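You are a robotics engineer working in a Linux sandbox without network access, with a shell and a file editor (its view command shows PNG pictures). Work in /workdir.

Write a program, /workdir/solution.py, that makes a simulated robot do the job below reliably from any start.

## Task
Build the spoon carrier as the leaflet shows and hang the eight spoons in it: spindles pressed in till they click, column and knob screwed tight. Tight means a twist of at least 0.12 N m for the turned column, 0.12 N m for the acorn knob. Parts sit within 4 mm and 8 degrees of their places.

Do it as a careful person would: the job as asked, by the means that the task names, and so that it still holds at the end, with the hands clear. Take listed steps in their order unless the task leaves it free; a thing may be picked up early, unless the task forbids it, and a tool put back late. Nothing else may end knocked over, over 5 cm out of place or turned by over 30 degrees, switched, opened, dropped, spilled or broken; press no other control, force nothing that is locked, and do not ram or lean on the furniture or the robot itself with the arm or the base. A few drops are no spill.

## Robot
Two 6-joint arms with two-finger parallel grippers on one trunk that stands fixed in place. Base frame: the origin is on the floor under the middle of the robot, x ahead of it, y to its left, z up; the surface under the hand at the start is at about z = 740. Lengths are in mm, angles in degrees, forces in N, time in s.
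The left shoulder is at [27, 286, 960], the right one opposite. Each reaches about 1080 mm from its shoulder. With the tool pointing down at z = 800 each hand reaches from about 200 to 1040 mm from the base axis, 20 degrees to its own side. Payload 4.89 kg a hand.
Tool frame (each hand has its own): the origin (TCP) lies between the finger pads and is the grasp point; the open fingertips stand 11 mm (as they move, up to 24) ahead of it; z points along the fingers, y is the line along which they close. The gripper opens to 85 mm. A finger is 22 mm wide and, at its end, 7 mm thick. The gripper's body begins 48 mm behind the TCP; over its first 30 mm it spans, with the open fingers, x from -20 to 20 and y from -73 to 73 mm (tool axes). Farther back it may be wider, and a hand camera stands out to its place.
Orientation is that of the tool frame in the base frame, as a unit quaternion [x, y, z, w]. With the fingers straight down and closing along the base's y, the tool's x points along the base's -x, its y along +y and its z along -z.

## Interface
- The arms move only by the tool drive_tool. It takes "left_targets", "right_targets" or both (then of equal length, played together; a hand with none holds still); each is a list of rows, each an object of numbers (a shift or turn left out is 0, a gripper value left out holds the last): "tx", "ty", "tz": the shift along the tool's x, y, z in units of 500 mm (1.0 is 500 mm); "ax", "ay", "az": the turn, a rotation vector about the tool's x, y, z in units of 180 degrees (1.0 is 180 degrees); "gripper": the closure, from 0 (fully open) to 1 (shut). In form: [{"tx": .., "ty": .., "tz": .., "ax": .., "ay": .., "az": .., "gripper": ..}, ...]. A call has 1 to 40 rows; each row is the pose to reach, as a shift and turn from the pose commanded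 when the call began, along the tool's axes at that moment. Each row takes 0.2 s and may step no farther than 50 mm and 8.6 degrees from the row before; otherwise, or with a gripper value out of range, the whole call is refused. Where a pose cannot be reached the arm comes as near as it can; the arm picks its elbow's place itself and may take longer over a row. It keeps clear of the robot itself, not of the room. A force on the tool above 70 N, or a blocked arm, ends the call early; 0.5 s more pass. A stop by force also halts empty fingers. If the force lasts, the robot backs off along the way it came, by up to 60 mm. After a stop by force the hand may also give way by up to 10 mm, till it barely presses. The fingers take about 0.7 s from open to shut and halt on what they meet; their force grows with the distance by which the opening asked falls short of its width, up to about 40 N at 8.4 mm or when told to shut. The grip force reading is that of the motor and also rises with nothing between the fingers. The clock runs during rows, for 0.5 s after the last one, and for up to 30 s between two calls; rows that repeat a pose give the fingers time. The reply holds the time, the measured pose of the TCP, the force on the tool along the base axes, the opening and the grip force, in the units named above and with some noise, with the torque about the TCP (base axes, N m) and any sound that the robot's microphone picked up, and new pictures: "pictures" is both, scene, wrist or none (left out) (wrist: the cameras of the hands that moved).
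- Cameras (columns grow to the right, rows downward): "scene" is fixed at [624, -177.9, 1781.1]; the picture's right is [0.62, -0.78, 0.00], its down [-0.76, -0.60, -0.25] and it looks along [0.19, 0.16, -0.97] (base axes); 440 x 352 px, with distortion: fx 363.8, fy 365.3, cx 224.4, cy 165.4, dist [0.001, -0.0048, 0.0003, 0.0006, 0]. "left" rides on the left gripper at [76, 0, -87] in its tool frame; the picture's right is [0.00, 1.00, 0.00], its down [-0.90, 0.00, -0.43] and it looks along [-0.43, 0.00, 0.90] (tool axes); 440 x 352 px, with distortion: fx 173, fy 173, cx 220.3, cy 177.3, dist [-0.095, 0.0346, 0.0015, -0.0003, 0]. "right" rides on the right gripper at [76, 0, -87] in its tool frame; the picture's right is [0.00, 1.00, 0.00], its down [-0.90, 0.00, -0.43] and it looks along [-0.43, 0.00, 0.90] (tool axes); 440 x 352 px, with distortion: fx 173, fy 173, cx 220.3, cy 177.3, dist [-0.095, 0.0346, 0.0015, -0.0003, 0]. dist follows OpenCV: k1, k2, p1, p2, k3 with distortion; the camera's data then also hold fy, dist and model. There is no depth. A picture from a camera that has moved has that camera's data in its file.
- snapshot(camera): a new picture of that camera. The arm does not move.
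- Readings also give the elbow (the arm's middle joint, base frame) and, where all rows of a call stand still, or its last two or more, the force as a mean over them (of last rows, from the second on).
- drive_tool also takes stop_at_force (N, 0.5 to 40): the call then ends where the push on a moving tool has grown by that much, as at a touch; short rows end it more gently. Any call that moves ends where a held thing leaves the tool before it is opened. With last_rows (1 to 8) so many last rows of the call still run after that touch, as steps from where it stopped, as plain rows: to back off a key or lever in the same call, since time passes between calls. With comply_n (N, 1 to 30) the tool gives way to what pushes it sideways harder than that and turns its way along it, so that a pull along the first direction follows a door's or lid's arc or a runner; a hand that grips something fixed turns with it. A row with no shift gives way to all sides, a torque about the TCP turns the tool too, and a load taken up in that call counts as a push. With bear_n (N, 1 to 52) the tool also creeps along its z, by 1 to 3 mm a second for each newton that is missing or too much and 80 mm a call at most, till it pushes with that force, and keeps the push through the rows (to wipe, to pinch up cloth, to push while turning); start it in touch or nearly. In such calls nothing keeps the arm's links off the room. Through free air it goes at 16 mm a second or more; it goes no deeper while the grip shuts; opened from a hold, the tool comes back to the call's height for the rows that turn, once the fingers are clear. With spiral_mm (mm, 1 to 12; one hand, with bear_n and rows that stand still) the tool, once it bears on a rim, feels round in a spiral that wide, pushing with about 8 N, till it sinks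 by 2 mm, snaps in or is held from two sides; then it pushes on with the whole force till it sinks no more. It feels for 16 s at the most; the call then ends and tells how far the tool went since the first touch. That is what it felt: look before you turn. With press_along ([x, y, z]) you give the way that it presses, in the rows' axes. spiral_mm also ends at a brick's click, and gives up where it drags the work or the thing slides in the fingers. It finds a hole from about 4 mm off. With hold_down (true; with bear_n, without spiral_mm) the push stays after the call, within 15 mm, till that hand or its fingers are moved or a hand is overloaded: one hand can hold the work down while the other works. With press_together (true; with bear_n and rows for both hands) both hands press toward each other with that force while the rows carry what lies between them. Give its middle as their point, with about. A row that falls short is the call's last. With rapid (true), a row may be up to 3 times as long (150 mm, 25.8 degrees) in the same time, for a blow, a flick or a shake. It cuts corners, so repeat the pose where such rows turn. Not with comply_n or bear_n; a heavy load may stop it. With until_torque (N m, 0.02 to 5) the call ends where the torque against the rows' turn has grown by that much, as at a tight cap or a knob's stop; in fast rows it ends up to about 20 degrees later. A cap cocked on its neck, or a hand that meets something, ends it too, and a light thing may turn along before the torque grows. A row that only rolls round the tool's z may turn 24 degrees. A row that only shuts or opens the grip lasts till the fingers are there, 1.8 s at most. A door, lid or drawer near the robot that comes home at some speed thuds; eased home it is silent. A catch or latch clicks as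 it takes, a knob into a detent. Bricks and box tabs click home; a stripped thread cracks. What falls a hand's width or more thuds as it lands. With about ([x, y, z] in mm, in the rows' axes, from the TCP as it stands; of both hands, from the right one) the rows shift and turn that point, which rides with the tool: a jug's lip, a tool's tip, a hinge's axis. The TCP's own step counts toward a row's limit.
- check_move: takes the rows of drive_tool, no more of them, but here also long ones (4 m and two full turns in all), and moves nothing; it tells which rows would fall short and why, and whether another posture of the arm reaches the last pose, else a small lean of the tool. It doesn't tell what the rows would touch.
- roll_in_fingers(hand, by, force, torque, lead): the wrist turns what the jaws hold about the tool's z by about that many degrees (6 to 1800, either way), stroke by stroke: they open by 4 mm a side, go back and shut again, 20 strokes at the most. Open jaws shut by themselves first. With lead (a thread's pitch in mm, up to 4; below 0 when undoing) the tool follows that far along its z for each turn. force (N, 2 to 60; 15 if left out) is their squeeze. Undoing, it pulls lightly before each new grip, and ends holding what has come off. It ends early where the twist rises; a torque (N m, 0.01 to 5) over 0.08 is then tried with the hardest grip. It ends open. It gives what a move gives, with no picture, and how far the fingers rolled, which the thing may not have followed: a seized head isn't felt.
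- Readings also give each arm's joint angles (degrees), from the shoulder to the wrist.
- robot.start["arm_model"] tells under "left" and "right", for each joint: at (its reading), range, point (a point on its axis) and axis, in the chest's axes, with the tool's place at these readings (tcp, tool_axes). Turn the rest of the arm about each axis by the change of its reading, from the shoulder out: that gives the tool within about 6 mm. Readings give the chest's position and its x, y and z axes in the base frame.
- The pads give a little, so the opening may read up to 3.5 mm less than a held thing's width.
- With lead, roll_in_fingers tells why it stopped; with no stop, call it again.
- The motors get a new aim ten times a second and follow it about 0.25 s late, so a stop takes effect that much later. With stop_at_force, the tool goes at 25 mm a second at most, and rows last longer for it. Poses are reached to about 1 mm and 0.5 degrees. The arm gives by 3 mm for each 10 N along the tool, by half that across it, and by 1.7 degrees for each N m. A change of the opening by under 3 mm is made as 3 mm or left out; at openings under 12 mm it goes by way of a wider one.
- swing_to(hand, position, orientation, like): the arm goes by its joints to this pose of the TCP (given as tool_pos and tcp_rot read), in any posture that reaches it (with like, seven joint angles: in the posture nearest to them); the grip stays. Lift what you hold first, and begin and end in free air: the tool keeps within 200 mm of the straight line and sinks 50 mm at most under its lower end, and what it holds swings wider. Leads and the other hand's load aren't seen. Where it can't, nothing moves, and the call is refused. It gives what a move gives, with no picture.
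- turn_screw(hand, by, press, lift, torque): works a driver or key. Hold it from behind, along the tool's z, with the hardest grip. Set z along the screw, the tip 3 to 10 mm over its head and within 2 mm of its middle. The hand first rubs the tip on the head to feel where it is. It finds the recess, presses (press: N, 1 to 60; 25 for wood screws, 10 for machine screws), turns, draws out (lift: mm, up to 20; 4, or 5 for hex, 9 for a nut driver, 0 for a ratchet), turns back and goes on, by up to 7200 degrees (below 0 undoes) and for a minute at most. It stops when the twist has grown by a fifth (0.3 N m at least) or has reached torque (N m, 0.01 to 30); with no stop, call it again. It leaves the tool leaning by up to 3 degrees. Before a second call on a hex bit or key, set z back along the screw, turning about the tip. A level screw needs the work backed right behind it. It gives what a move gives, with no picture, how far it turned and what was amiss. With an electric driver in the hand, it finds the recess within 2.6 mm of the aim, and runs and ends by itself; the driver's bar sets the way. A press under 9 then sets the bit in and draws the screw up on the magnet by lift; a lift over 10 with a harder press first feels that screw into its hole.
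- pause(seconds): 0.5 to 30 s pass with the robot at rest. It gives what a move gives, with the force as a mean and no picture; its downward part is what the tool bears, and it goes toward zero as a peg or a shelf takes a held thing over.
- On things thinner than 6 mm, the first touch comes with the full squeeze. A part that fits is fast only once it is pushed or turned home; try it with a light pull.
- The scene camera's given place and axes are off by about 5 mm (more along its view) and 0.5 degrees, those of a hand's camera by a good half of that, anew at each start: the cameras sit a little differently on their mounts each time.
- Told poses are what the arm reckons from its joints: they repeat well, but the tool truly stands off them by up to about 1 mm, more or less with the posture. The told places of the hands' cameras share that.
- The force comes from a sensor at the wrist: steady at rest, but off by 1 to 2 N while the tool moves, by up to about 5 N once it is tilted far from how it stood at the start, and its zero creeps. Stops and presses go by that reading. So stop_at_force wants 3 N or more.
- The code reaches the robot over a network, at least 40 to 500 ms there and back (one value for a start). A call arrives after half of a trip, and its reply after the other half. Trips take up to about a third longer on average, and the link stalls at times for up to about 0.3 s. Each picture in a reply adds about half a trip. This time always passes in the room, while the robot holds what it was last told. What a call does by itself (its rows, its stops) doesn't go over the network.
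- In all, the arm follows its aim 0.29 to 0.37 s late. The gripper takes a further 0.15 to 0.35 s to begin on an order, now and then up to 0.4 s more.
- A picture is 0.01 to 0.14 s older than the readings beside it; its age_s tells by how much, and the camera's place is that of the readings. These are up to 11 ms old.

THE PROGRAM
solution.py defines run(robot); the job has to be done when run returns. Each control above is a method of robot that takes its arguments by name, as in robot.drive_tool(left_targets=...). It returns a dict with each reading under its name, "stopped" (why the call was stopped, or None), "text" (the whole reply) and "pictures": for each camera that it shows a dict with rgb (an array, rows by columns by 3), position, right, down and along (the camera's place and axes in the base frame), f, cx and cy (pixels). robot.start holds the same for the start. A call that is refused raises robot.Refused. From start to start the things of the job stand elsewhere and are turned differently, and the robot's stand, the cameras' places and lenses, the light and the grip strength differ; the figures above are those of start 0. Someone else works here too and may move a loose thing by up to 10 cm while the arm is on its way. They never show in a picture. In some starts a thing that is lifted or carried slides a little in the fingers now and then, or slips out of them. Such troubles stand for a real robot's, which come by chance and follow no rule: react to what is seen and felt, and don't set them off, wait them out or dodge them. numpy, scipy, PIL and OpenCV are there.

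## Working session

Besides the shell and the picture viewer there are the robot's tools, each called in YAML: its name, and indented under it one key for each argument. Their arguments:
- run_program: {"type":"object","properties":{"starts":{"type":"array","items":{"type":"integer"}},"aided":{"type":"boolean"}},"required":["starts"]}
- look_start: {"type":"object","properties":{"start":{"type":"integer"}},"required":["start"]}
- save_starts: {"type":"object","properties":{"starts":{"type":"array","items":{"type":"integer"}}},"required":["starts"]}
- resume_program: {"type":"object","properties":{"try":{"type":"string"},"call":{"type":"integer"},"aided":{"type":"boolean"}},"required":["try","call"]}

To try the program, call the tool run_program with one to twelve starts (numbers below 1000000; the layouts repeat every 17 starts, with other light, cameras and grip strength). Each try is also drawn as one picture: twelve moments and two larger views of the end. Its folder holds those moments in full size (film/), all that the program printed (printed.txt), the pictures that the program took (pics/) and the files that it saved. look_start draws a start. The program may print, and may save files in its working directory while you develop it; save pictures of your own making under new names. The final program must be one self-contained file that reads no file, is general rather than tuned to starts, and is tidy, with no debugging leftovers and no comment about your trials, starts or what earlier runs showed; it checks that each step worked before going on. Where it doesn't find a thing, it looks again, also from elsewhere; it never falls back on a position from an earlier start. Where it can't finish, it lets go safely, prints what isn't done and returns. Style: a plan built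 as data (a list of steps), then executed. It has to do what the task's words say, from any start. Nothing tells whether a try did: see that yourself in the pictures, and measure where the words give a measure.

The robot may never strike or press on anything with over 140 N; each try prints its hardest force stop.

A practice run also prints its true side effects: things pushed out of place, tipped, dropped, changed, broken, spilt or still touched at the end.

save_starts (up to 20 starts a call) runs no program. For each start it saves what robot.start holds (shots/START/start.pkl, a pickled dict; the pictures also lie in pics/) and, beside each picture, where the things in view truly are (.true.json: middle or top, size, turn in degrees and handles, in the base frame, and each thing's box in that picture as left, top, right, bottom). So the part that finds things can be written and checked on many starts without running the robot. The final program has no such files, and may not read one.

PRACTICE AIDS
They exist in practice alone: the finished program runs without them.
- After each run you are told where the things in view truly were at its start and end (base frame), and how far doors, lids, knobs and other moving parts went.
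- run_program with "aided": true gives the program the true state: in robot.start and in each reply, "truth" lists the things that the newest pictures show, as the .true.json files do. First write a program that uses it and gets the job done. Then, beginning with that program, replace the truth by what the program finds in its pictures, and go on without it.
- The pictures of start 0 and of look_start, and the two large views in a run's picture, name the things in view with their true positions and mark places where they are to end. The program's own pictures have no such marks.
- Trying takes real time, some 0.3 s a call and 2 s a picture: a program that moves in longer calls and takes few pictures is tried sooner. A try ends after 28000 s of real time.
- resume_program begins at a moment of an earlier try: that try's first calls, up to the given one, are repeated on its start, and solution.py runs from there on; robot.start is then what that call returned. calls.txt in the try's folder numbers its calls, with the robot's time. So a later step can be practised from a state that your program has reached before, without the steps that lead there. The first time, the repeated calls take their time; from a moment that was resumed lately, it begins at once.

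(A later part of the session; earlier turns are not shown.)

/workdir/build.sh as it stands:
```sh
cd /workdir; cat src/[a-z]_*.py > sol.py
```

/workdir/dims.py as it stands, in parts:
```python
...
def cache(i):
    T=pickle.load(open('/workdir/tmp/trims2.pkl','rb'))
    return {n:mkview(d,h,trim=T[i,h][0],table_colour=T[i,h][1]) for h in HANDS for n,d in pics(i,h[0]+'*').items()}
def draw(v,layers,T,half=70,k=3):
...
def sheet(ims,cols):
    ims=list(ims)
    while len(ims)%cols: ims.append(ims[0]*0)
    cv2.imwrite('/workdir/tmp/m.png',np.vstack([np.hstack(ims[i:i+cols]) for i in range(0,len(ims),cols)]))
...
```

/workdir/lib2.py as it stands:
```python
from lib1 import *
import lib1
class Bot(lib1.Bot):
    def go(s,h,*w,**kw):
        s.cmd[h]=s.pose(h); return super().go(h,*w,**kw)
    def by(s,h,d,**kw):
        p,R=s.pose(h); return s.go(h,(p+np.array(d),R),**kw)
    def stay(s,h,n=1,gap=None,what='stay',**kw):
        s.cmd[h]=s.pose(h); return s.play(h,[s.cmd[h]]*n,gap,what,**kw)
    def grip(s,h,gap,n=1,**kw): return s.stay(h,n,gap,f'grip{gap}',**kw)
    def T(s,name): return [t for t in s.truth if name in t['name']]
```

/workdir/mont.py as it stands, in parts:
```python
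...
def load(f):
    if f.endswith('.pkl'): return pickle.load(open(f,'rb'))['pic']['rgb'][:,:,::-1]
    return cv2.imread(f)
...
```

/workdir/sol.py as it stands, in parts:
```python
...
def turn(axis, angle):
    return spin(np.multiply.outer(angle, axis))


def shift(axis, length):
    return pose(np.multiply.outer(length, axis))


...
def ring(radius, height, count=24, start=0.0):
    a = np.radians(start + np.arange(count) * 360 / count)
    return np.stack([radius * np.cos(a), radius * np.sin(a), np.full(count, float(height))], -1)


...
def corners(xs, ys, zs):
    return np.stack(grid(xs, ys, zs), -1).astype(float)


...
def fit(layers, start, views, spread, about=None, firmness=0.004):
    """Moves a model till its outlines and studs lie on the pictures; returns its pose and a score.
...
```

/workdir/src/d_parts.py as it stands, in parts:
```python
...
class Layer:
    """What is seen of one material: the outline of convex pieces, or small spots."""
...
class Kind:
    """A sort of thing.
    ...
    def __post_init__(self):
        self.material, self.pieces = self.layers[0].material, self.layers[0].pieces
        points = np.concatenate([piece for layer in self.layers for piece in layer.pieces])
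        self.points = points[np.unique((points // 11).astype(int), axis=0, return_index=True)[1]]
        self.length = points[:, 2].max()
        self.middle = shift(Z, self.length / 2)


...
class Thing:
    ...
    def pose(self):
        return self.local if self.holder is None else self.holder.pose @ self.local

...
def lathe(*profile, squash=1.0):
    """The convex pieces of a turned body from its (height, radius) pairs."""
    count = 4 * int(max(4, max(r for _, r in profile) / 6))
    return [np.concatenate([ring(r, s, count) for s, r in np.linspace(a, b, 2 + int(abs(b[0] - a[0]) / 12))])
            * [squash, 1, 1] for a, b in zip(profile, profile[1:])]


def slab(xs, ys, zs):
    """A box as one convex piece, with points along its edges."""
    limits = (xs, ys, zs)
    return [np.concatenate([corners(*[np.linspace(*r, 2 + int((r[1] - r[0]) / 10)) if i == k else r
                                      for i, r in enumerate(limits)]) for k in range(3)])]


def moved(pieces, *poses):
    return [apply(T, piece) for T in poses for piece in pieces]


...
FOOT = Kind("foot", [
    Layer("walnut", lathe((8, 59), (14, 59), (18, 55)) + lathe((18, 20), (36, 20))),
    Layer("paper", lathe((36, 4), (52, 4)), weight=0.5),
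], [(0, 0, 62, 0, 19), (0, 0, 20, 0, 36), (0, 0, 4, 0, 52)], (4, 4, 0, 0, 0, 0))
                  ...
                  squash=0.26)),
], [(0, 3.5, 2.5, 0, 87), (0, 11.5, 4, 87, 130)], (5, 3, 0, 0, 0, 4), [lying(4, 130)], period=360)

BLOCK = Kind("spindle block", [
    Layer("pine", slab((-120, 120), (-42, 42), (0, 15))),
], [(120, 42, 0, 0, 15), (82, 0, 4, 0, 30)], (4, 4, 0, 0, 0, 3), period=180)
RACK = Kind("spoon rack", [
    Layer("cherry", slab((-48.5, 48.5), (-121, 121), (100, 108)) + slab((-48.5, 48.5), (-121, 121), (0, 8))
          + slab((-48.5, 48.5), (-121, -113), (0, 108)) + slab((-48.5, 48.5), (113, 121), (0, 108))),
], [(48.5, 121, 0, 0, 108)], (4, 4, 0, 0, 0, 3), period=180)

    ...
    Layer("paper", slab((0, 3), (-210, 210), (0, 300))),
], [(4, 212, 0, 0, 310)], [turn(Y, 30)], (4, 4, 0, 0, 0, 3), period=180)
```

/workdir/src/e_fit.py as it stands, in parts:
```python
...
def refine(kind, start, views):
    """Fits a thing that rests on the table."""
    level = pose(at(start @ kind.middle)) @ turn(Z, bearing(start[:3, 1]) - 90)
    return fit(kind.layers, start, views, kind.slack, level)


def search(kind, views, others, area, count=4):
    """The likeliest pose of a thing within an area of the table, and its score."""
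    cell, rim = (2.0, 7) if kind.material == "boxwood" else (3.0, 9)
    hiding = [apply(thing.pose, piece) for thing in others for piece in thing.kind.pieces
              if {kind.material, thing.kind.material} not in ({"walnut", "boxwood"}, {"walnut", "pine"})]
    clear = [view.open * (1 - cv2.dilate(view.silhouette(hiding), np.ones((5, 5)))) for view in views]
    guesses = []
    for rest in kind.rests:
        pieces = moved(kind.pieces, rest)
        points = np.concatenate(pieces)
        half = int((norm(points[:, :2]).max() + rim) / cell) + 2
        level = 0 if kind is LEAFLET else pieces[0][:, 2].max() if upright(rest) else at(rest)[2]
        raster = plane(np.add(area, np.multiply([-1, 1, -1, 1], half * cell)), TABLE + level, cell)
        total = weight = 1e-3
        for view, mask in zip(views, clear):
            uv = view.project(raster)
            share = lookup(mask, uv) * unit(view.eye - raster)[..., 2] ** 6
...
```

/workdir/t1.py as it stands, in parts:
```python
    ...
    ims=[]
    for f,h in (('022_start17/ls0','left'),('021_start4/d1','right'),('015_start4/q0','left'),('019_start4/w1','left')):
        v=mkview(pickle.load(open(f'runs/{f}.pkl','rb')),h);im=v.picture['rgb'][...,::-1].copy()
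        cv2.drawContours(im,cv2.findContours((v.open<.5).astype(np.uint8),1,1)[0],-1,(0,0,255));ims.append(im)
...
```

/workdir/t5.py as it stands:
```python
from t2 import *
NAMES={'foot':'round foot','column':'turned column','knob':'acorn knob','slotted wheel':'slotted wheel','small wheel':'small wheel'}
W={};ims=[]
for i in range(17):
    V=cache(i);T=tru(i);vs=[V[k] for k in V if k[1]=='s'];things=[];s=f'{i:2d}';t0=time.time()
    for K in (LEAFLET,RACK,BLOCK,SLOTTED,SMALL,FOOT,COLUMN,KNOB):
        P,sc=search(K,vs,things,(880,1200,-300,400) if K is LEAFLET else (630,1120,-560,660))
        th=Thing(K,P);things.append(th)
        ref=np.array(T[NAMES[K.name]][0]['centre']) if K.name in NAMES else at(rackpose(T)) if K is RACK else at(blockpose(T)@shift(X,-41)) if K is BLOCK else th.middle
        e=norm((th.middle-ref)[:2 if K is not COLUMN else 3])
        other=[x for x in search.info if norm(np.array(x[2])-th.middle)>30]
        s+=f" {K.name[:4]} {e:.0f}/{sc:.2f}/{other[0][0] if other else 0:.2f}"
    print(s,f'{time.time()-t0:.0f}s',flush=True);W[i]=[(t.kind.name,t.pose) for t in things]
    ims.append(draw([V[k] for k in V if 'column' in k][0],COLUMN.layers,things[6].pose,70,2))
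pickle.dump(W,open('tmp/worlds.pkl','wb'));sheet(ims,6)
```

View /workdir/tmp/m.png

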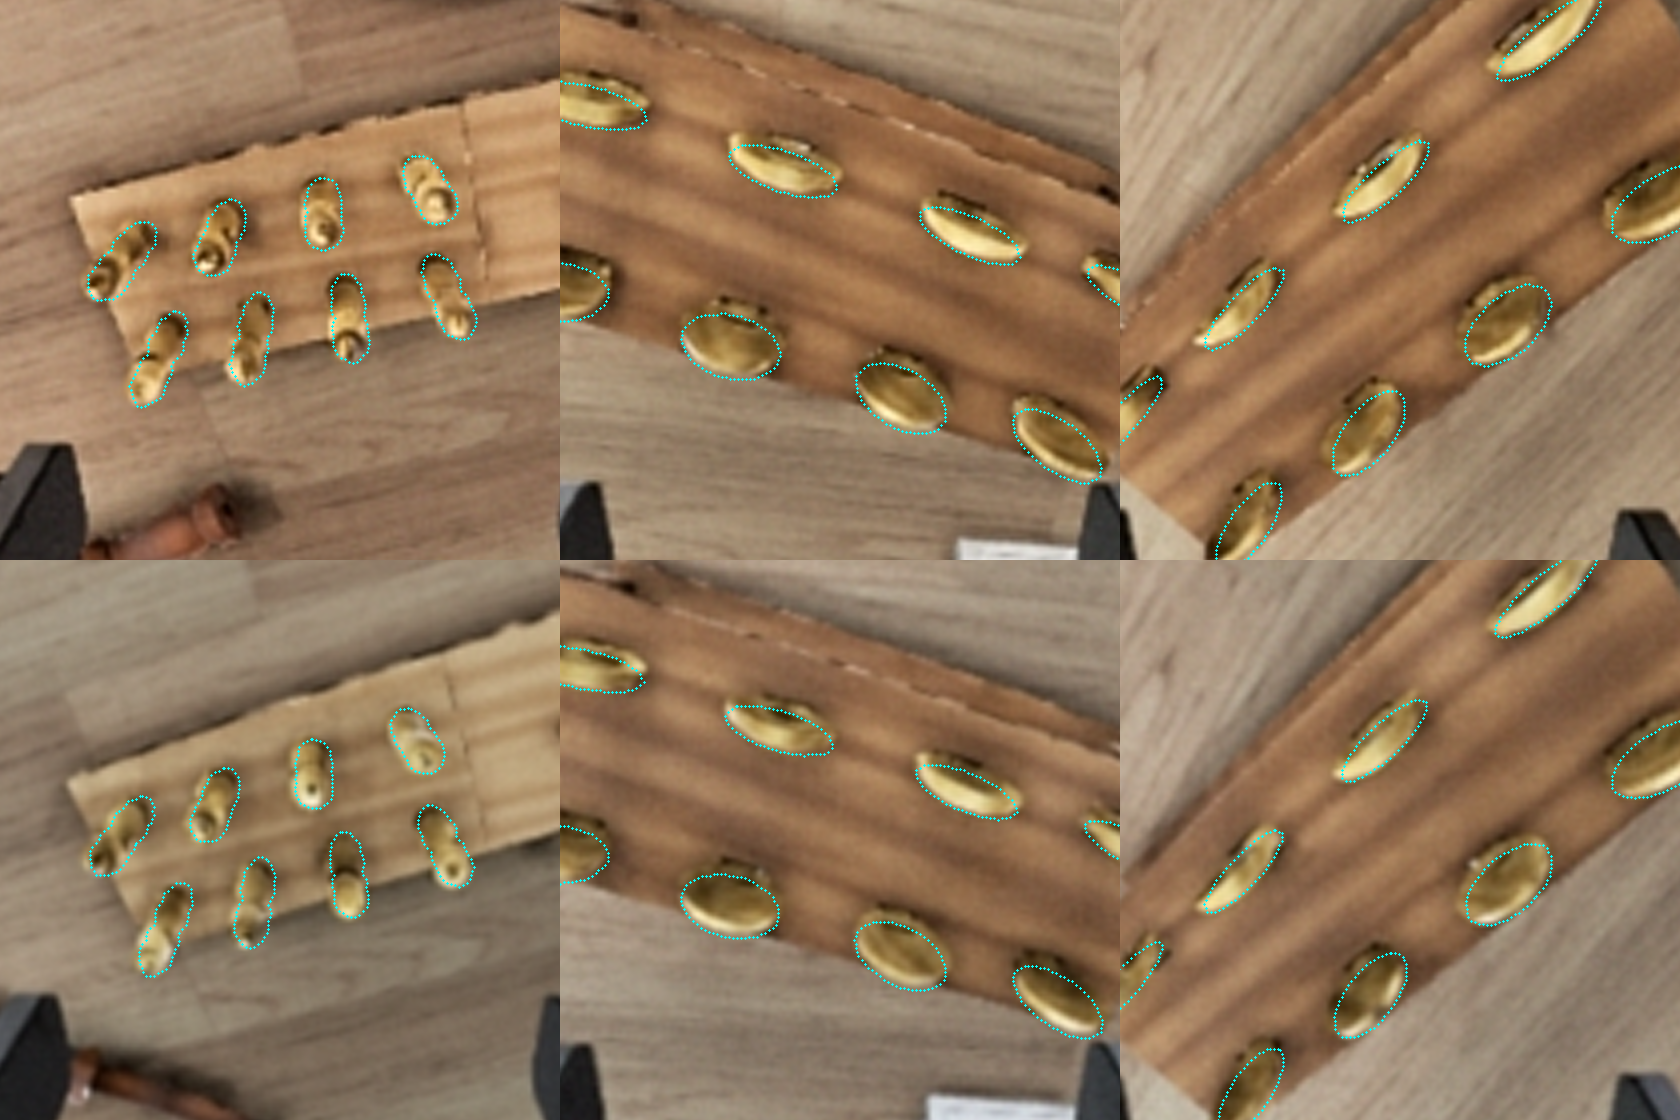

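```bash
cd /workdir && sed -i 's/\[turn(Y, 30)\], (4, 4, 0, 0, 0, 3), period/(5, 35, 0, 0, 0, 2), [turn(Y, 30)], period/' src/d_parts.py && tail -4 src/d_parts.py && sh build.sh && python3 t5.py | cut -c1-20,110-170
cat > t7.py <<'EOF'
from t2 import *
from scipy.optimize import minimize
W=pickle.load(open('tmp/worlds.pkl','rb'));D=[]
for i in range(0,17,2):
    V=cache(i);D.append((V,dict(W[i])))
def ev(L,name,key):
    return np.mean([fit(L,w[name],[V[k] for k in V if key in k or k[1]=='s'],(1,1,0,0,0,.5 if name!='foot' else 0))[1] for V,w in D])
def scan(f,x,steps,name,key):
    x=np.array(x,float)
    for _ in range(2):
        for j,st in enumerate(steps):
            s=[ev(f(*(x+np.eye(len(x))[j]*st*k)),name,key) for k in (-1,0,1)]
            c=s[0]+s[2]-2*s[1];x[j]+=st*(np.clip((s[0]-s[2])/(2*c),-1.5,1.5) if c<0 else np.sign(s[2]-s[0]))
        print(name,x,s[1])
scan(lambda a,b,h:[Layer('pine',slab((-a,a),(-b,b),(0,h)))],(120,42,15),(1,1,2),'spindle block','spindle')
scan(lambda a,b,h:[Layer('cherry',slab((-b,b),(-a,a),(0,h)))],(121,48.5,108),(1,1,2),'spoon rack','spoon')
scan(lambda r,z0,z1:[Layer('walnut',lathe((z0,r),(z1,r)))],(59,8,15),(1,2,2),'foot','foot')
EOF
python3 t7.py
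```

```text
LEAFLET = Kind("leaflet", [
    Layer("paper", slab((0, 3), (-210, 210), (0, 300))),
], [(4, 212, 0, 0, 310)], (5, 35, 0, 0, 0, 2), [turn(Y, 30)], period=180)
 0 leaf 0/0.55/0.45  2/0.43/0.29 knob 4/0.27/0.00 9s
 1 leaf 0/0.60/0.10  2/0.43/0.19 knob 3/0.30/0.00 8s
 2 leaf 0/0.13/0.07  2/0.45/0.00 knob 1/0.43/0.00 6s
 3 leaf 0/0.60/0.07  1/0.43/0.15 knob 9/0.25/0.00 8s
 4 leaf 0/0.43/0.06  1/0.40/0.14 knob 2/0.37/0.00 8s
 5 leaf 0/0.57/0.06  1/0.46/0.28 knob 6/0.35/0.00 6s
 6 leaf 0/0.60/0.08  1/0.47/0.21 knob 2/0.36/0.00 7s
 7 leaf 0/0.61/0.30  2/0.44/0.16 knob 1/0.42/0.00 8s
 8 leaf 0/0.58/0.06  3/0.45/0.31 knob 3/0.35/0.00 8s
 9 leaf 0/0.52/0.11  1/0.40/0.00 knob 2/0.32/0.00 8s
10 leaf 0/0.62/0.10  1/0.48/0.20 knob 5/0.30/0.00 7s
11 leaf 0/0.57/0.08  1/0.47/0.17 knob 3/0.30/0.00 6s
12 leaf 0/0.61/0.44  1/0.47/0.25 knob 4/0.29/0.00 5s
13 leaf 0/0.40/0.12  3/0.40/0.23 knob 4/0.28/0.00 6s
14 leaf 0/0.55/0.00  1/0.41/0.20 knob 1/0.31/0.00 9s
15 leaf 0/0.49/0.10  1/0.33/0.17 knob 5/0.24/0.00 8s
16 leaf 0/0.50/0.00  1/0.38/0.15 knob 2/0.36/0.00 7s
spindle block [120.03  41.58  15.36] 0.4734037485658164
spindle block [119.92  41.52  15.63] 0.4737300336172616
spoon rack [120.4   48.55 108.69] 0.3632625323032659
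spoon rack [120.2   48.37 109.1 ] 0.3665137869894315
foot [58.14  7.15 12.71] 0.47721837451860627
foot [58.57  7.59 12.07] 0.49146541293592905
```

```bash
cd /workdir && python3 - <<'EOF'
s=open('src/d_parts.py').read()
s=s.replace('lathe((8, 59), (14, 59), (18, 55))','lathe((7.5, 58.6), (12.5, 58.6))').replace("lathe((18, 20), (36, 20))","lathe((12.5, 20), (36, 20))")
s=s.replace('''    Layer("paper", slab((0, 3), (-210, 210), (0, 300))),''','''    Layer("paper", slab((0, 3), (-210, 210), (0, 40)), weight=0.3),
    Layer("paper", slab((0, 3), (-210, 210), (0, 300))),''')
s=s.replace("slab((-120, 120), (-42, 42), (0, 15))","slab((-120, 120), (-41.5, 41.5), (0, 15.5))")
a=s.index('    Layer("cherry"');b=s.index('], [(48.5')
s=s[:a]+'''    Layer("cherry", slab((-48.4, 48.4), (-120.2, 120.2), (0, 109))),\n'''+s[b:]
s=s.replace('''        self.material, self.pieces = self.layers[0].material, self.layers[0].pieces
        points = np.concatenate([piece for layer in self.layers for piece in layer.pieces])
''','''        self.material = self.layers[0].material
        self.pieces = [piece for layer in self.layers for piece in layer.pieces]
        points = np.concatenate(self.pieces)
''')
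a=s.index('SPOON = ');b=s.index('], [(0, 3.5')
s=s[:a]+'''BOWL = slab((-2.5, 2.5), (-10.5, 10.5), (85, 91)) + moved(
    lathe((91, 7), (96, 12.5), (103, 15), (109, 15.5), (116, 14.6), (123, 11.5), (128, 6.5), (130, 2), squash=0.26),
    shift(X, -2))
SPOON = Kind("spoon", [
    Layer("boxwood", lathe((0, 3), (4, 6), (85, 6), squash=0.42) + BOWL),
'''+s[b:]
open('src/d_parts.py','w').write(s)
s=open('src/e_fit.py').read()
s=s.replace("pieces = moved(kind.pieces, rest)","pieces = moved(kind.layers[0].pieces, rest)")
open('src/e_fit.py','w').write(s)
EOF
sh build.sh; python3 t5.py | cut -c1-60; cat > t3.py <<'EOF'
from t2 import *
W=pickle.load(open('tmp/worlds.pkl','rb'));ims=[]
RS=pose(corners([-28,28],[-84,-28,28,84],[24]))
for i in range(17):
    V=cache(i);w=dict(W[i]);vs=[V[k] for k in V if k[1]=='s' and len(k)==3]
    R=w['spoon rack'];print(i,[round(fit([Layer('boxwood',moved(BOWL,S)) for S in RS],R@turn(Z,a),vs,(.05,.05,0,0,0,0))[1],3) for a in (0,180)],end=' ')
    if i in (1,6,11):
        for k in [k for k in V if 'foot' in k][:1]+['ls3']:
            F=refine(FOOT,w['foot'],[V[k]])[0]
            ims.append(draw(V[k],[Layer('',spots=np.r_[ring(20,36,40),ring(58.6,12.5,60),ring(62,0,30),ring(4,52,8)])],F,50,5))
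sheet(ims,3)
EOF
python3 t3.py; ls runs/021_start4 runs/020_start4 runs/019_start4 | tr '\n' ' '
```

```text
 0 leaf 0/0.47/0.00 spoo 0/0.35/0.20 spin 2/0.47/0.30 slot 1
 1 leaf 0/0.52/0.00 spoo 1/0.35/0.18 spin 2/0.48/0.34 slot 1
 2 leaf 0/0.40/0.00 spoo 2/0.39/0.20 spin 3/0.49/0.00 slot 1
 3 leaf 0/0.52/0.00 spoo 2/0.38/0.17 spin 1/0.54/0.36 slot 1
 4 leaf 0/0.39/0.00 spoo 1/0.33/0.17 spin 4/0.39/0.21 slot 1
 5 leaf 0/0.49/0.00 spoo 1/0.30/0.13 spin 2/0.51/0.33 slot 1
 6 leaf 0/0.52/0.37 spoo 2/0.39/0.15 spin 1/0.56/0.38 slot 0
 7 leaf 0/0.51/0.33 spoo 1/0.35/0.19 spin 0/0.49/0.33 slot 2
 8 leaf 0/0.51/0.00 spoo 2/0.34/0.17 spin 3/0.48/0.32 slot 1
 9 leaf 0/0.47/0.00 spoo 0/0.29/0.15 spin 4/0.35/0.23 slot 1
10 leaf 0/0.54/0.00 spoo 1/0.42/0.21 spin 2/0.52/0.00 slot 0
11 leaf 0/0.50/0.00 spoo 1/0.39/0.20 spin 2/0.49/0.31 slot 0
12 leaf 0/0.53/0.00 spoo 0/0.43/0.22 spin 3/0.46/0.27 slot 2
13 leaf 0/0.34/0.00 spoo 2/0.37/0.21 spin 3/0.45/0.30 slot 1
14 leaf 0/0.48/0.00 spoo 3/0.28/0.08 spin 2/0.46/0.28 slot 0
15 leaf 0/0.44/0.00 spoo 1/0.31/0.18 spin 1/0.50/0.35 slot 1
16 leaf 0/0.42/0.28 spoo 1/0.35/0.20 spin 4/0.34/0.20 slot 0
0 [0.334, 0.275] 1 [0.344, 0.168] 2 [0.396, 0.274] 3 [0.257, 0.301] 4 [0.335, 0.281] 5 [0.394, 0.215] 6 [0.335, 0.343] 7 [0.406, 0.2] 8 [0.385, 0.202] 9 [0.31, 0.219] 10 [0.367, 0.275] 11 [0.369, 0.281] 12 [0.325, 0.233] 13 [0.389, 0.222] 14 [0.36, 0.207] 15 [0.361, 0.232] 16 [0.366, 0.237] runs/019_start4: calls.txt film film.png k0.pkl k1.pkl pics printed.txt solution.py w0.pkl w1.pkl w2.pkl w3.pkl w4.pkl w5.pkl w6.pkl w7.pkl  runs/020_start4: calls.txt film film.png k2.pkl k3.pkl k4.pkl k5.pkl k6.pkl k7.pkl k80.pkl k81.pkl k82.pkl pics printed.txt solution.py  runs/021_start4: a0.pkl a1.pkl a2.pkl b0.pkl b1.pkl b2.pkl c0.pkl c1.pkl c2.pkl calls.txt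 d0.pkl d1.pkl d2.pkl e0.pkl e1.pkl e2.pkl f0.pkl f1.pkl f2.pkl film film.png pics printed.txt solution.py v.pkl Traceback (most recent call last):
  File "/workdir/t3.py", line 11, in <module>
    sheet(ims,3)
    ~~~~~^^^^^^^
  File "/workdir/dims.py", line 28, in sheet
    cv2.imwrite('/workdir/tmp/m.png',np.vstack([np.hstack(ims[i:i+cols]) for i in range(0,len(ims),cols)]))
                                                ~~~~~~~~~^^^^^^^^^^^^^^^
    return _nx.concatenate(arrs, 1, dtype=dtype, casting=casting)
           ~~~~~~~~~~~~~~~^^^^^^^^^^^^^^^^^^^^^^^^^^^^^^^^^^^^^^^
ValueError: all the input array dimensions except for the concatenation axis must match exactly, but along dimension 0, the array at index 0 has size 500 and the array at index 2 has size 0
```

View /workdir/tmp/m.png

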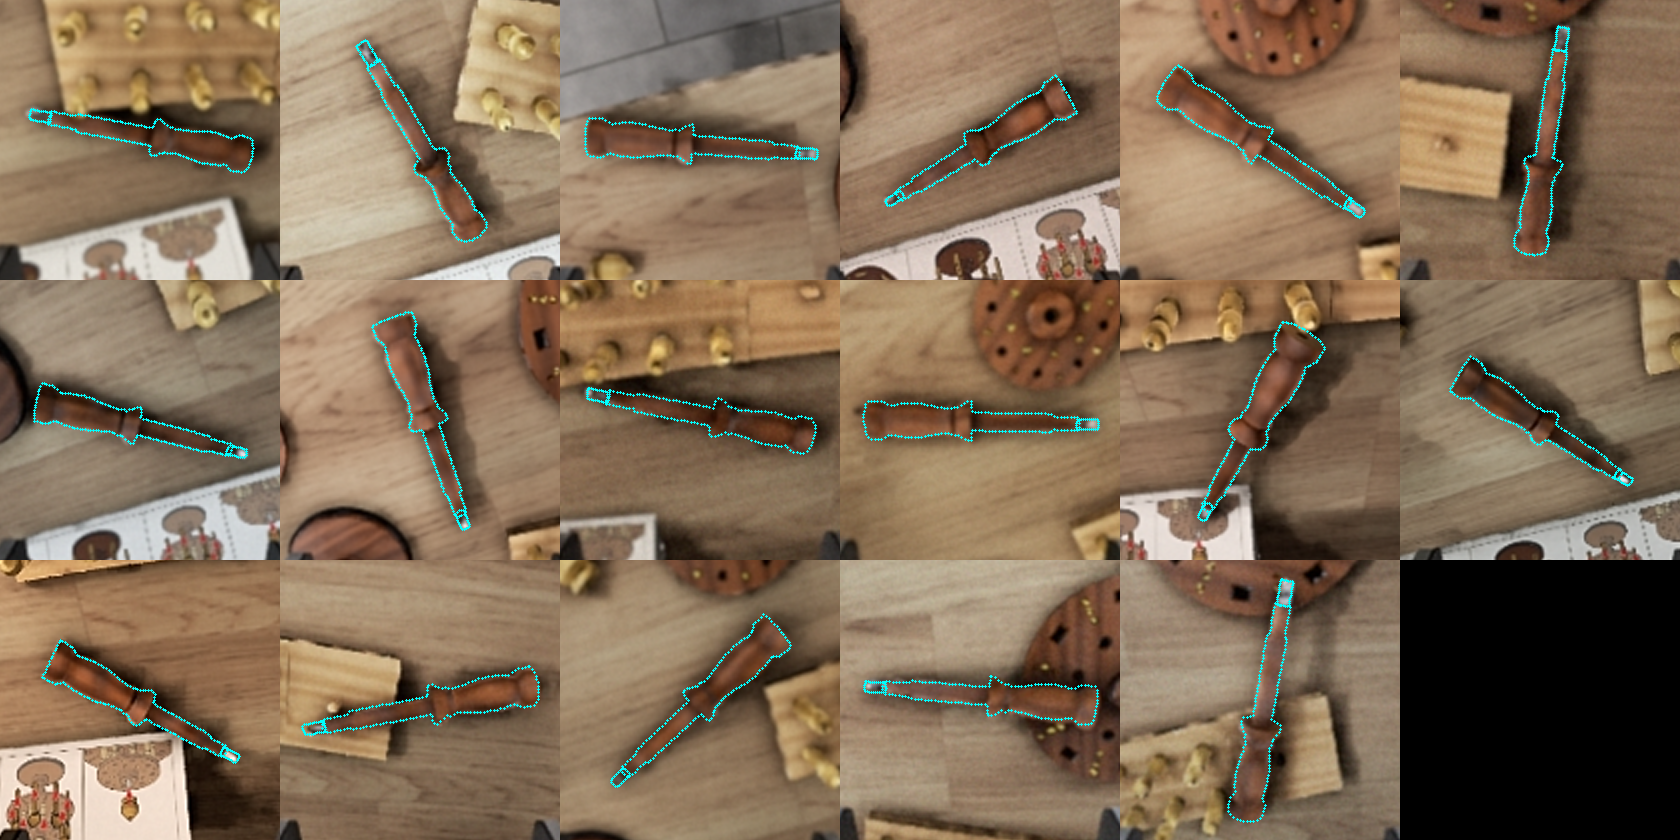

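```bash
cd /workdir && cat > t3.py <<'EOF'
from t2 import *
W=pickle.load(open('tmp/worlds.pkl','rb'));ims=[]
for i in (1,6,11):
    V=cache(i);w=dict(W[i])
    k=[k for k in V if 'foot' in k][0]
    F=refine(FOOT,w['foot'],[V[k]])[0]
    ims.append(draw(V[k],[Layer('',spots=np.r_[ring(20,36,40),ring(58.6,12.5,60),ring(62,0,30),ring(4,52,8)])],F,44,5))
for f in ('021_start4/a1','021_start4/d1','021_start4/e1','020_start4/k3','020_start4/k5','019_start4/w1','019_start4/w3','015_start4/q0','019_start4/k1'):
    im=pickle.load(open(f'runs/{f}.pkl','rb'))['pic']['rgb'][100:320,110:330,::-1];im=cv2.resize(im,(440,440),interpolation=cv2.INTER_CUBIC);cv2.putText(im,f,(4,14),0,.5,(0,255,255));ims.append(im)
sheet(ims,4)
EOF
python3 t3.py
```

```text
(no output)
```

View /workdir/tmp/m.png

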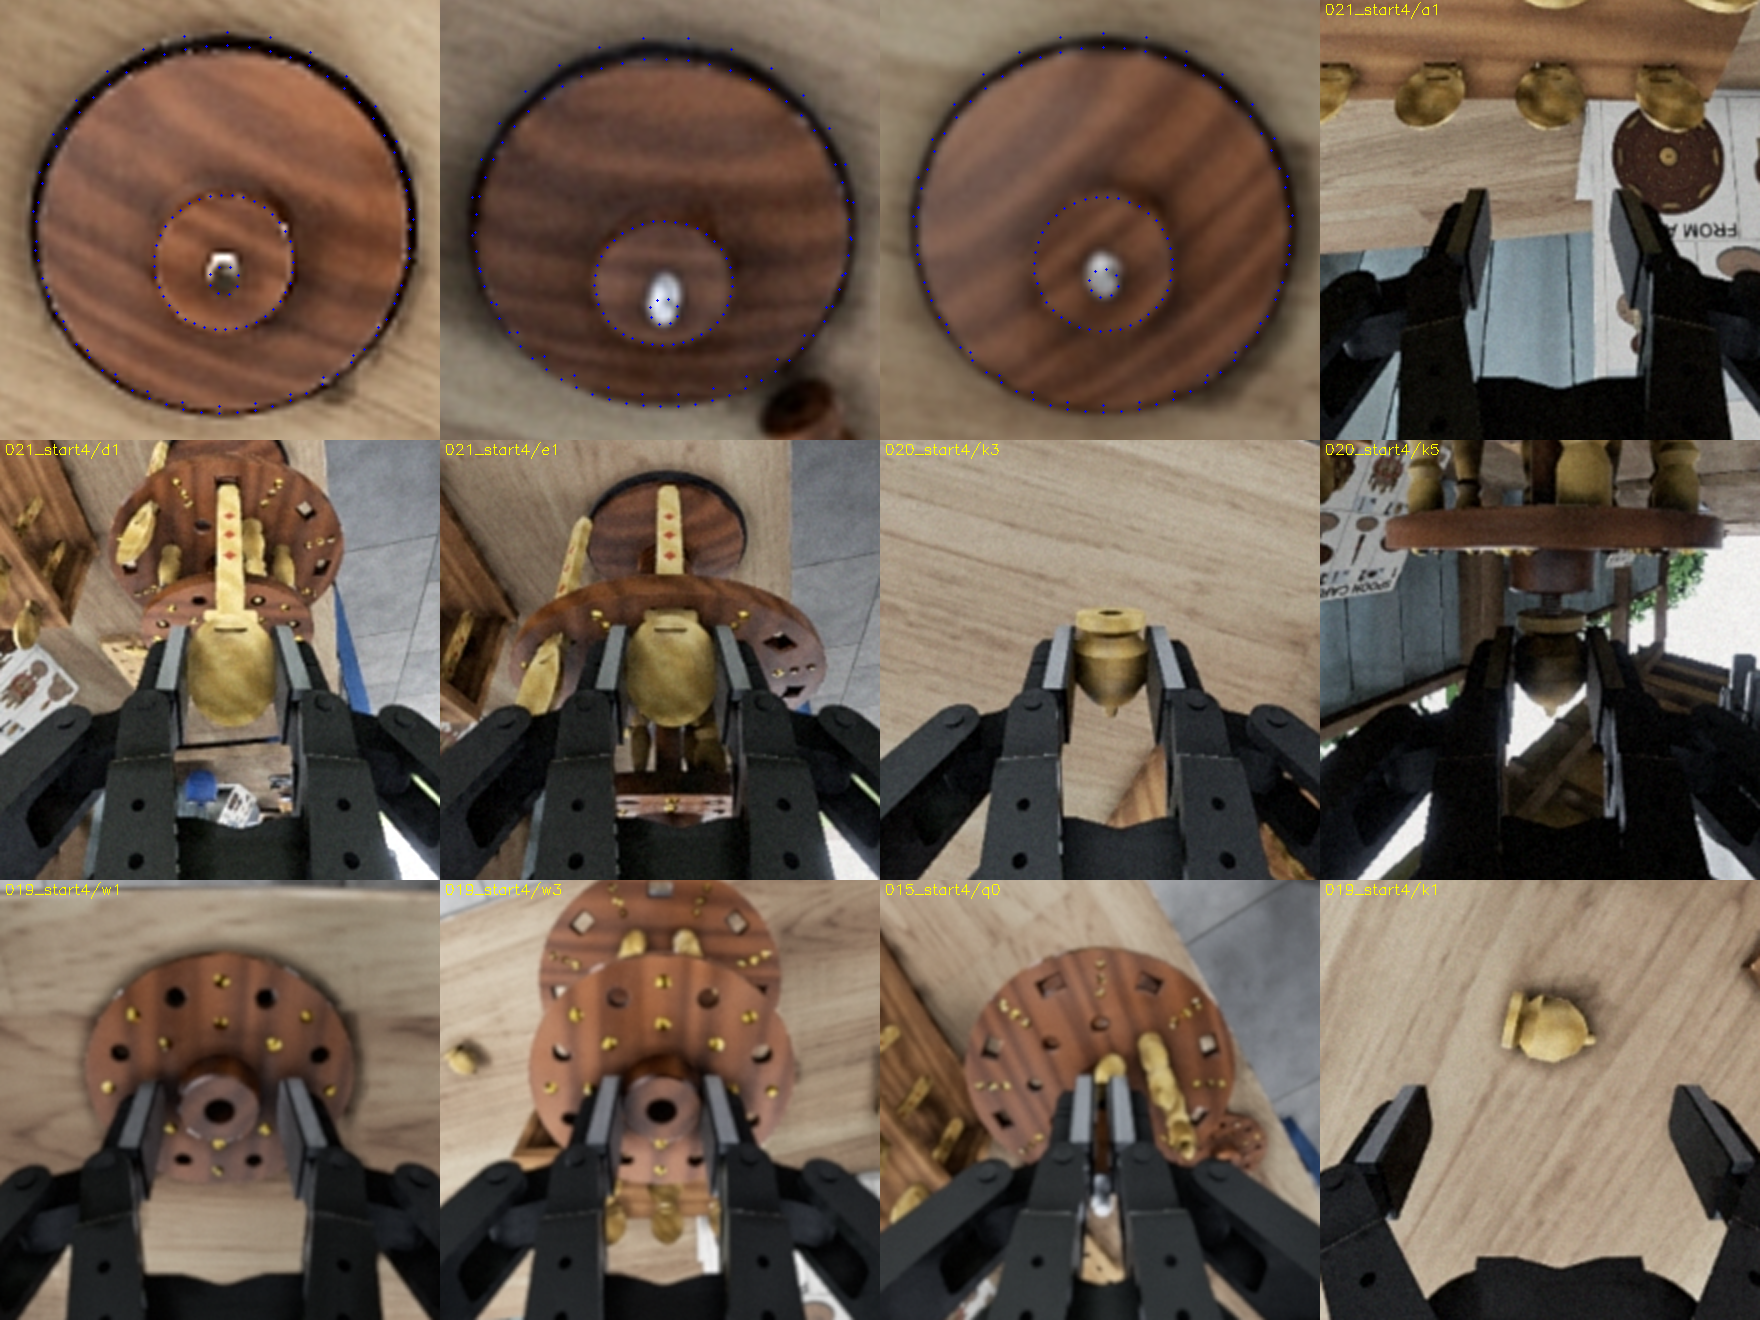

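```bash
cd /workdir && for r in 006 007 010 011 012 019 020; do echo "=== $r"; sed -n '/def run/,$p' runs/${r}_start4/solution.py | cut -c1-200 | head -34; done; grep -h "roll_in" runs/0*_start4/printed.txt | cut -c1-520 | tail -8
```

```text
=== 006
def run(robot):
    b=Bot(robot)
    L,R='left','right'
    b.go(R,([560,-330,1000],DOWN))
    a=Rz(127)[:,0]; base=np.array([775,176,755.])-99.5*a
    G=frame(-a-Z,-a); c=base+33*a
    p=c-16.5*G[:,2]
    b.go(L,(p+[0,0,150],G),gap=50); b.snap(L,'c0'); b.tr('col','foot')
    b.go(L,p-60*G[:,2]); b.snap(L,'c1'); b.tr('col','foot')
    b.go(L,p,step=10,stop_at_force=6)
    b.grip(L,0); b.call(L,'pause',seconds=0.5)
    b.by(L,[0,0,150],step=25); b.call(L,'pause',seconds=0.5); b.snap(L,'c2'); b.tr('col')
    d=unit([0.9,-0.43,0]); P=frame(d-Z,-d-Z)
    F=np.array([697,-8,778.])
    b.go(L,(F+[0,0,33+60]-16.5*P[:,2],P)); b.snap(L,'c3'); b.tr('col','foot')
    b.by(L,[0,0,-40]); b.snap(L,'c4'); b.tr('col','foot')
    b.look(R,[697,-8,830],220,Rz(50)@Ry(-35)@DOWN,'c5')
    b.by(L,[0,0,-22],step=2,stop_at_force=5); b.snap(L,'c6'); b.tr('col','foot')
    b.call(L,'pause',seconds=0.5)
    b.grip(L,50); b.snap(R,'c7'); b.tr('col','foot')
    b.by(L,-80*P[:,2]); b.snap(R,'c8'); b.tr('col','foot')
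=== 007
def run(robot):
    b=Bot(robot)
    L,R='left','right'
    b.go(R,([560,-330,1000],DOWN))
    a=Rz(37)[:,0]; base=np.array([775,176,755.])-99.5*a
    G=frame(-a-Z,-a); c=base+33*a
    p=c-16.5*G[:,2]
    b.go(L,(p+[0,0,150],G),gap=50); b.snap(L,'c0'); b.tr('col','foot')
    b.go(L,p-60*G[:,2]); b.snap(L,'c1'); b.tr('col','foot')
    b.go(L,p,step=10,stop_at_force=6)
    b.grip(L,0); b.call(L,'pause',seconds=0.5)
    b.by(L,[0,0,150],step=25); b.call(L,'pause',seconds=0.5); b.snap(L,'c2'); b.tr('col')
    d=unit([0.9,-0.43,0]); P=frame(d-Z,-d-Z)
    F=np.array([697,-8,778.])
    b.go(L,(F+[0,0,33+60]-16.5*P[:,2],P)); b.snap(L,'c3'); b.tr('col','foot')
    b.by(L,[0,0,-40]); b.snap(L,'c4'); b.tr('col','foot')
    b.look(R,[697,-8,830],220,Rz(50)@Ry(-35)@DOWN,'c5')
    b.by(L,[0,0,-22],step=2,stop_at_force=5); b.snap(L,'c6'); b.tr('col','foot')
    b.call(L,'pause',seconds=0.5)
    b.grip(L,50); b.snap(R,'c7'); b.tr('col','foot')
    b.by(L,-80*P[:,2]); b.snap(R,'c8'); b.tr('col','foot')
=== 010
def run(robot):
    b=Bot(robot)
    L,R='left','right'
    F=np.array([697,-8,0.])
    b.go(L,F+1020*Z,gap=50)
    d=Rz(-20)[:,0]; P=frame(d-Z,-d-Z); c=F+807*Z
    b.go(L,(F+1020*Z-100*d,P),c-100*P[:,2],c-12*P[:,2])
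    b.grip(L,0); b.call(L,'pause',seconds=0.5)
    for i in range(14):
        p,Q=b.cmd[L]
        b.play(L,[(c+Rz(-k)@(p-c),Rz(-k)@Q) for k in (1,2,3,3,3,3)],what='turn')
        if i%2: b.snap('scene','d4'); b.tr('col','foot')
    b.grip(L,50)
=== 011
def run(robot):
    b=Bot(robot)
    L,R='left','right'
    F=np.array([696.3,-7.3,0.])
    p,Q=b.cmd[L]
    b.go(L,p-100*Q[:,2],p-100*Q[:,2]+[0,100,100])
    W=np.array([724,386,0.])
    G=Rz(100)@Ry(33)@DOWN
    corner=np.array([-9,0,23.7])
    p=W+753*Z-G@corner
    b.go(L,(p+60*Z,G),gap=46); b.snap(L,'w0'); b.tr('slot')
    b.go(L,p+10*Z); b.go(L,p,step=2,stop_at_force=5)
    b.grip(L,0);b.call(L,'pause',seconds=0.5); b.snap(L,'w1'); b.tr('slot')
    b.by(L,[0,0,240],step=30); b.call(L,'pause',seconds=0.5); b.snap(L,'w2'); b.tr('slot')
    p=F+3*Z-G@corner+10*Z
    b.go(L,p+965*Z); b.snap(L,'w3'); b.tr('slot','foot')
    b.go(L,p+935*Z,step=3,stop_at_force=4); b.snap(L,'w4'); b.tr('slot','foot')
    b.go(L,p+850*Z,step=5,stop_at_force=4); b.snap(L,'w5'); b.tr('slot','foot')
=== 012
def run(robot):
    b=Bot(robot)
    L,R='left','right'
    F=np.array([696.3,-7.3,0.])
    b.cmd[L]=(b.cmd[L][0]+[0,1,-0.5],b.cmd[L][1])
    b.grip(L,46); b.by(L,[0,0,130])
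    b.look(L,F+865*Z+[0,0,0],220,Rz(0)@Ry(10)@DOWN,'v0'); b.tr('slot','foot')
    G=Rz(-7)@DOWN
    b.go(L,[800,200,1000],([909,276,860],G),gap=22); b.go(L,[909,276,814],step=15)
    b.grip(L,0); b.by(L,[0,0,190],step=30)
    a=-80.5+225; H=F+42*Rz(a)[:,0]; G=Rz(a-180)@DOWN
    b.go(L,(H+1004*Z,G)); b.snap(L,'v1')
    b.go(L,H+938*Z); b.snap(L,'v2')
    b.go(L,H+915*Z,step=2,stop_at_force=4); b.snap(L,'v3'); b.tr('slot','foot')
    for f in (8,14,20,26,32):
        b.play(L,[b.cmd[L]]*8,what=f'bear{f}',bear_n=f)
    b.snap(L,'v4'); b.tr('slot','foot')
    b.grip(L,22); b.by(L,[0,0,60]); b.snap(L,'v5')
=== 019
def run(robot):
    b=Bot(robot)
    L,R='left','right'
    F=np.array([696.2,-7.4,0.]); W=np.array([674,215,0.])
    b.go(R,[560,-420,1050])
    G=DOWN
    b.look(L,W+750*Z,200,Rz(0)@Ry(10)@DOWN,'w0',gap=44); b.tr('small')
    b.go(L,(W+800*Z,G),W+(752+23.7)*Z,step=20); b.snap(L,'w1'); b.grip(L,0)
    b.by(L,[0,0,230]); b.snap(L,'w2'); b.tr('small')
    y=b.T('small')[0]['yaw']; c=np.array(b.T('small')[0]['centre'])-b.pose(L)[0]
    G=Rz((-106-y+22.5)%45-22.5)@G
    b.go(L,(F+1005*Z,G)); b.snap(L,'w3'); b.tr('small','slotted')
    b.go(L,F+965*Z,step=8,stop_at_force=4);  b.snap(L,'w4'); b.tr('small','slotted')
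    b.go(L,F+940*Z,step=3,stop_at_force=4);  b.snap(L,'w5'); b.tr('small','slotted')
    b.stay(L,6,bear_n=10); b.snap(L,'w6'); b.tr('small','slotted')
    b.by(L,[0,0,4],hold=0); b.grip(L,44); b.by(L,[0,0,60]); b.snap(L,'w7'); b.tr('small','slotted')
    b.go(L,[620,250,1050])
    K=np.array([748,-257,753.])
    b.look(R,K,170,Rz(0)@Ry(25)@DOWN,'k0')
    b.look(R,K,150,Rz(-60)@Ry(15)@DOWN,'k1'); b.tr('knob')
=== 020
def run(robot):
    b=Bot(robot)
    L,R='left','right'
    F=np.array([696.2,-7.4,0.]); K=np.array([748,-257,753.3]); a=Rz(16)[:,0]
    t=np.radians(18); G=frame(-np.cos(t)*Z-np.sin(t)*a,-a)
    P=K-1*a-15*G[:,2]
    b.go(R,(P+60*Z,G),gap=45); b.go(R,P,step=15); b.snap(R,'k2'); b.grip(R,0); b.by(R,[0,0,100]); b.snap(R,'k3'); b.tr('knob')
    h=Rz(60)[:,0]
    G2=frame(-np.sin(t)*Z+np.cos(t)*h,-Z)
    T=lambda base:F+(base+18)*Z-15*G2[:,2]
    b.go(R,[660,-200,1000],(T(1000)-80*h,G2),T(990),T(958)); b.snap(R,'k4'); b.tr('knob')
    b.go(R,T(930),step=3,stop_at_force=4); b.snap(R,'k5'); b.tr('knob')
    b.grip(R,45); b.by(R,[0,0,60]); b.snap(R,'k6'); b.tr('knob')
    G=Rz(-130)@DOWN
    b.go(R,(F+1020*Z-40*h,Rz(60)@Ry(-30)@DOWN),(F+1020*Z,G)); print(b.last['right_joint angles']); b.snap(R,'k7'); b.tr('knob')
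    z=b.T('knob')[0]['foot_top_z'][0]
    b.go(R,F+(z+9+23.6)*Z,step=20); b.grip(R,0)
    for i in range(3):
        r=b.call(R,'roll_in_fingers',hand=R,by=720,lead=1.25,torque=0.2,force=25); print(r['right_joint angles'])
        b.snap(R,f'k8{i}'); b.tr('knob','wheel','column','foot')
        if r['stopped']: break
  74.1 l roll_in_fingers [696.5  -8.4 928.5] err [-0.5 -0.4 -1.5] F [-0.2, -0.3, 0.4] T [0.05, -0.03, 0.01] gap 21.6 0.1   {'fingers rolled': 360.0, 'strokes': 4}
 104.5 l roll_in_fingers [696.6  -8.2 927.3] err [ 0.1  0.2 -1.2] F [-0.4, -0.2, 0.6] T [0.04, -0.08, 0.02] gap 21.6 0.0   {'fingers rolled': 360.0, 'strokes': 4}
 134.6 l roll_in_fingers [695.8  -8.3 926.3] err [-0.8 -0.1 -1. ] F [-0.1, -0.2, 0.2] T [0.02, -0.03, 0.02] gap 21.6 0.1   {'fingers rolled': 360.0, 'strokes': 4}
 171.9 l roll_in_fingers [695.9  -8.1 925.8] err [ 0.1  0.2 -0.5] F [-0.5, 0.0, 0.0] T [0.01, -0.08, 0.01] gap 21.2 0.0 it turns too hard, or the strokes slip, at about 0.18 N m  {'fingers rolled': 350.0, 'strokes': 5}
 628.3 r roll_in_fingers [696.8  -7.  977.1] err [ 0.3  0.3 -2.1] F [0.0, -1.0, 0.6] T [0.15, -0.01, -0.02] gap 40.3 0.1   {'fingers rolled': 720.0, 'strokes': 5}
 682.1 r roll_in_fingers [696.5  -6.3 975.4] err [-0.3  0.7 -1.7] F [0.2, -0.1, 0.4] T [0.01, 0.02, 0.02] gap 39.2 0.0   {'fingers rolled': 720.0, 'strokes': 5}
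 745.0 r roll_in_fingers [696.1  -6.7 972.8] err [-0.4 -0.4 -2.6] F [0.3, -0.4, 0.2] T [0.04, 0.05, -0.01] gap 39.2 0.0 the twist at the wrist rose to the torque asked for  {'fingers rolled': 664.0, 'strokes': 6}
```

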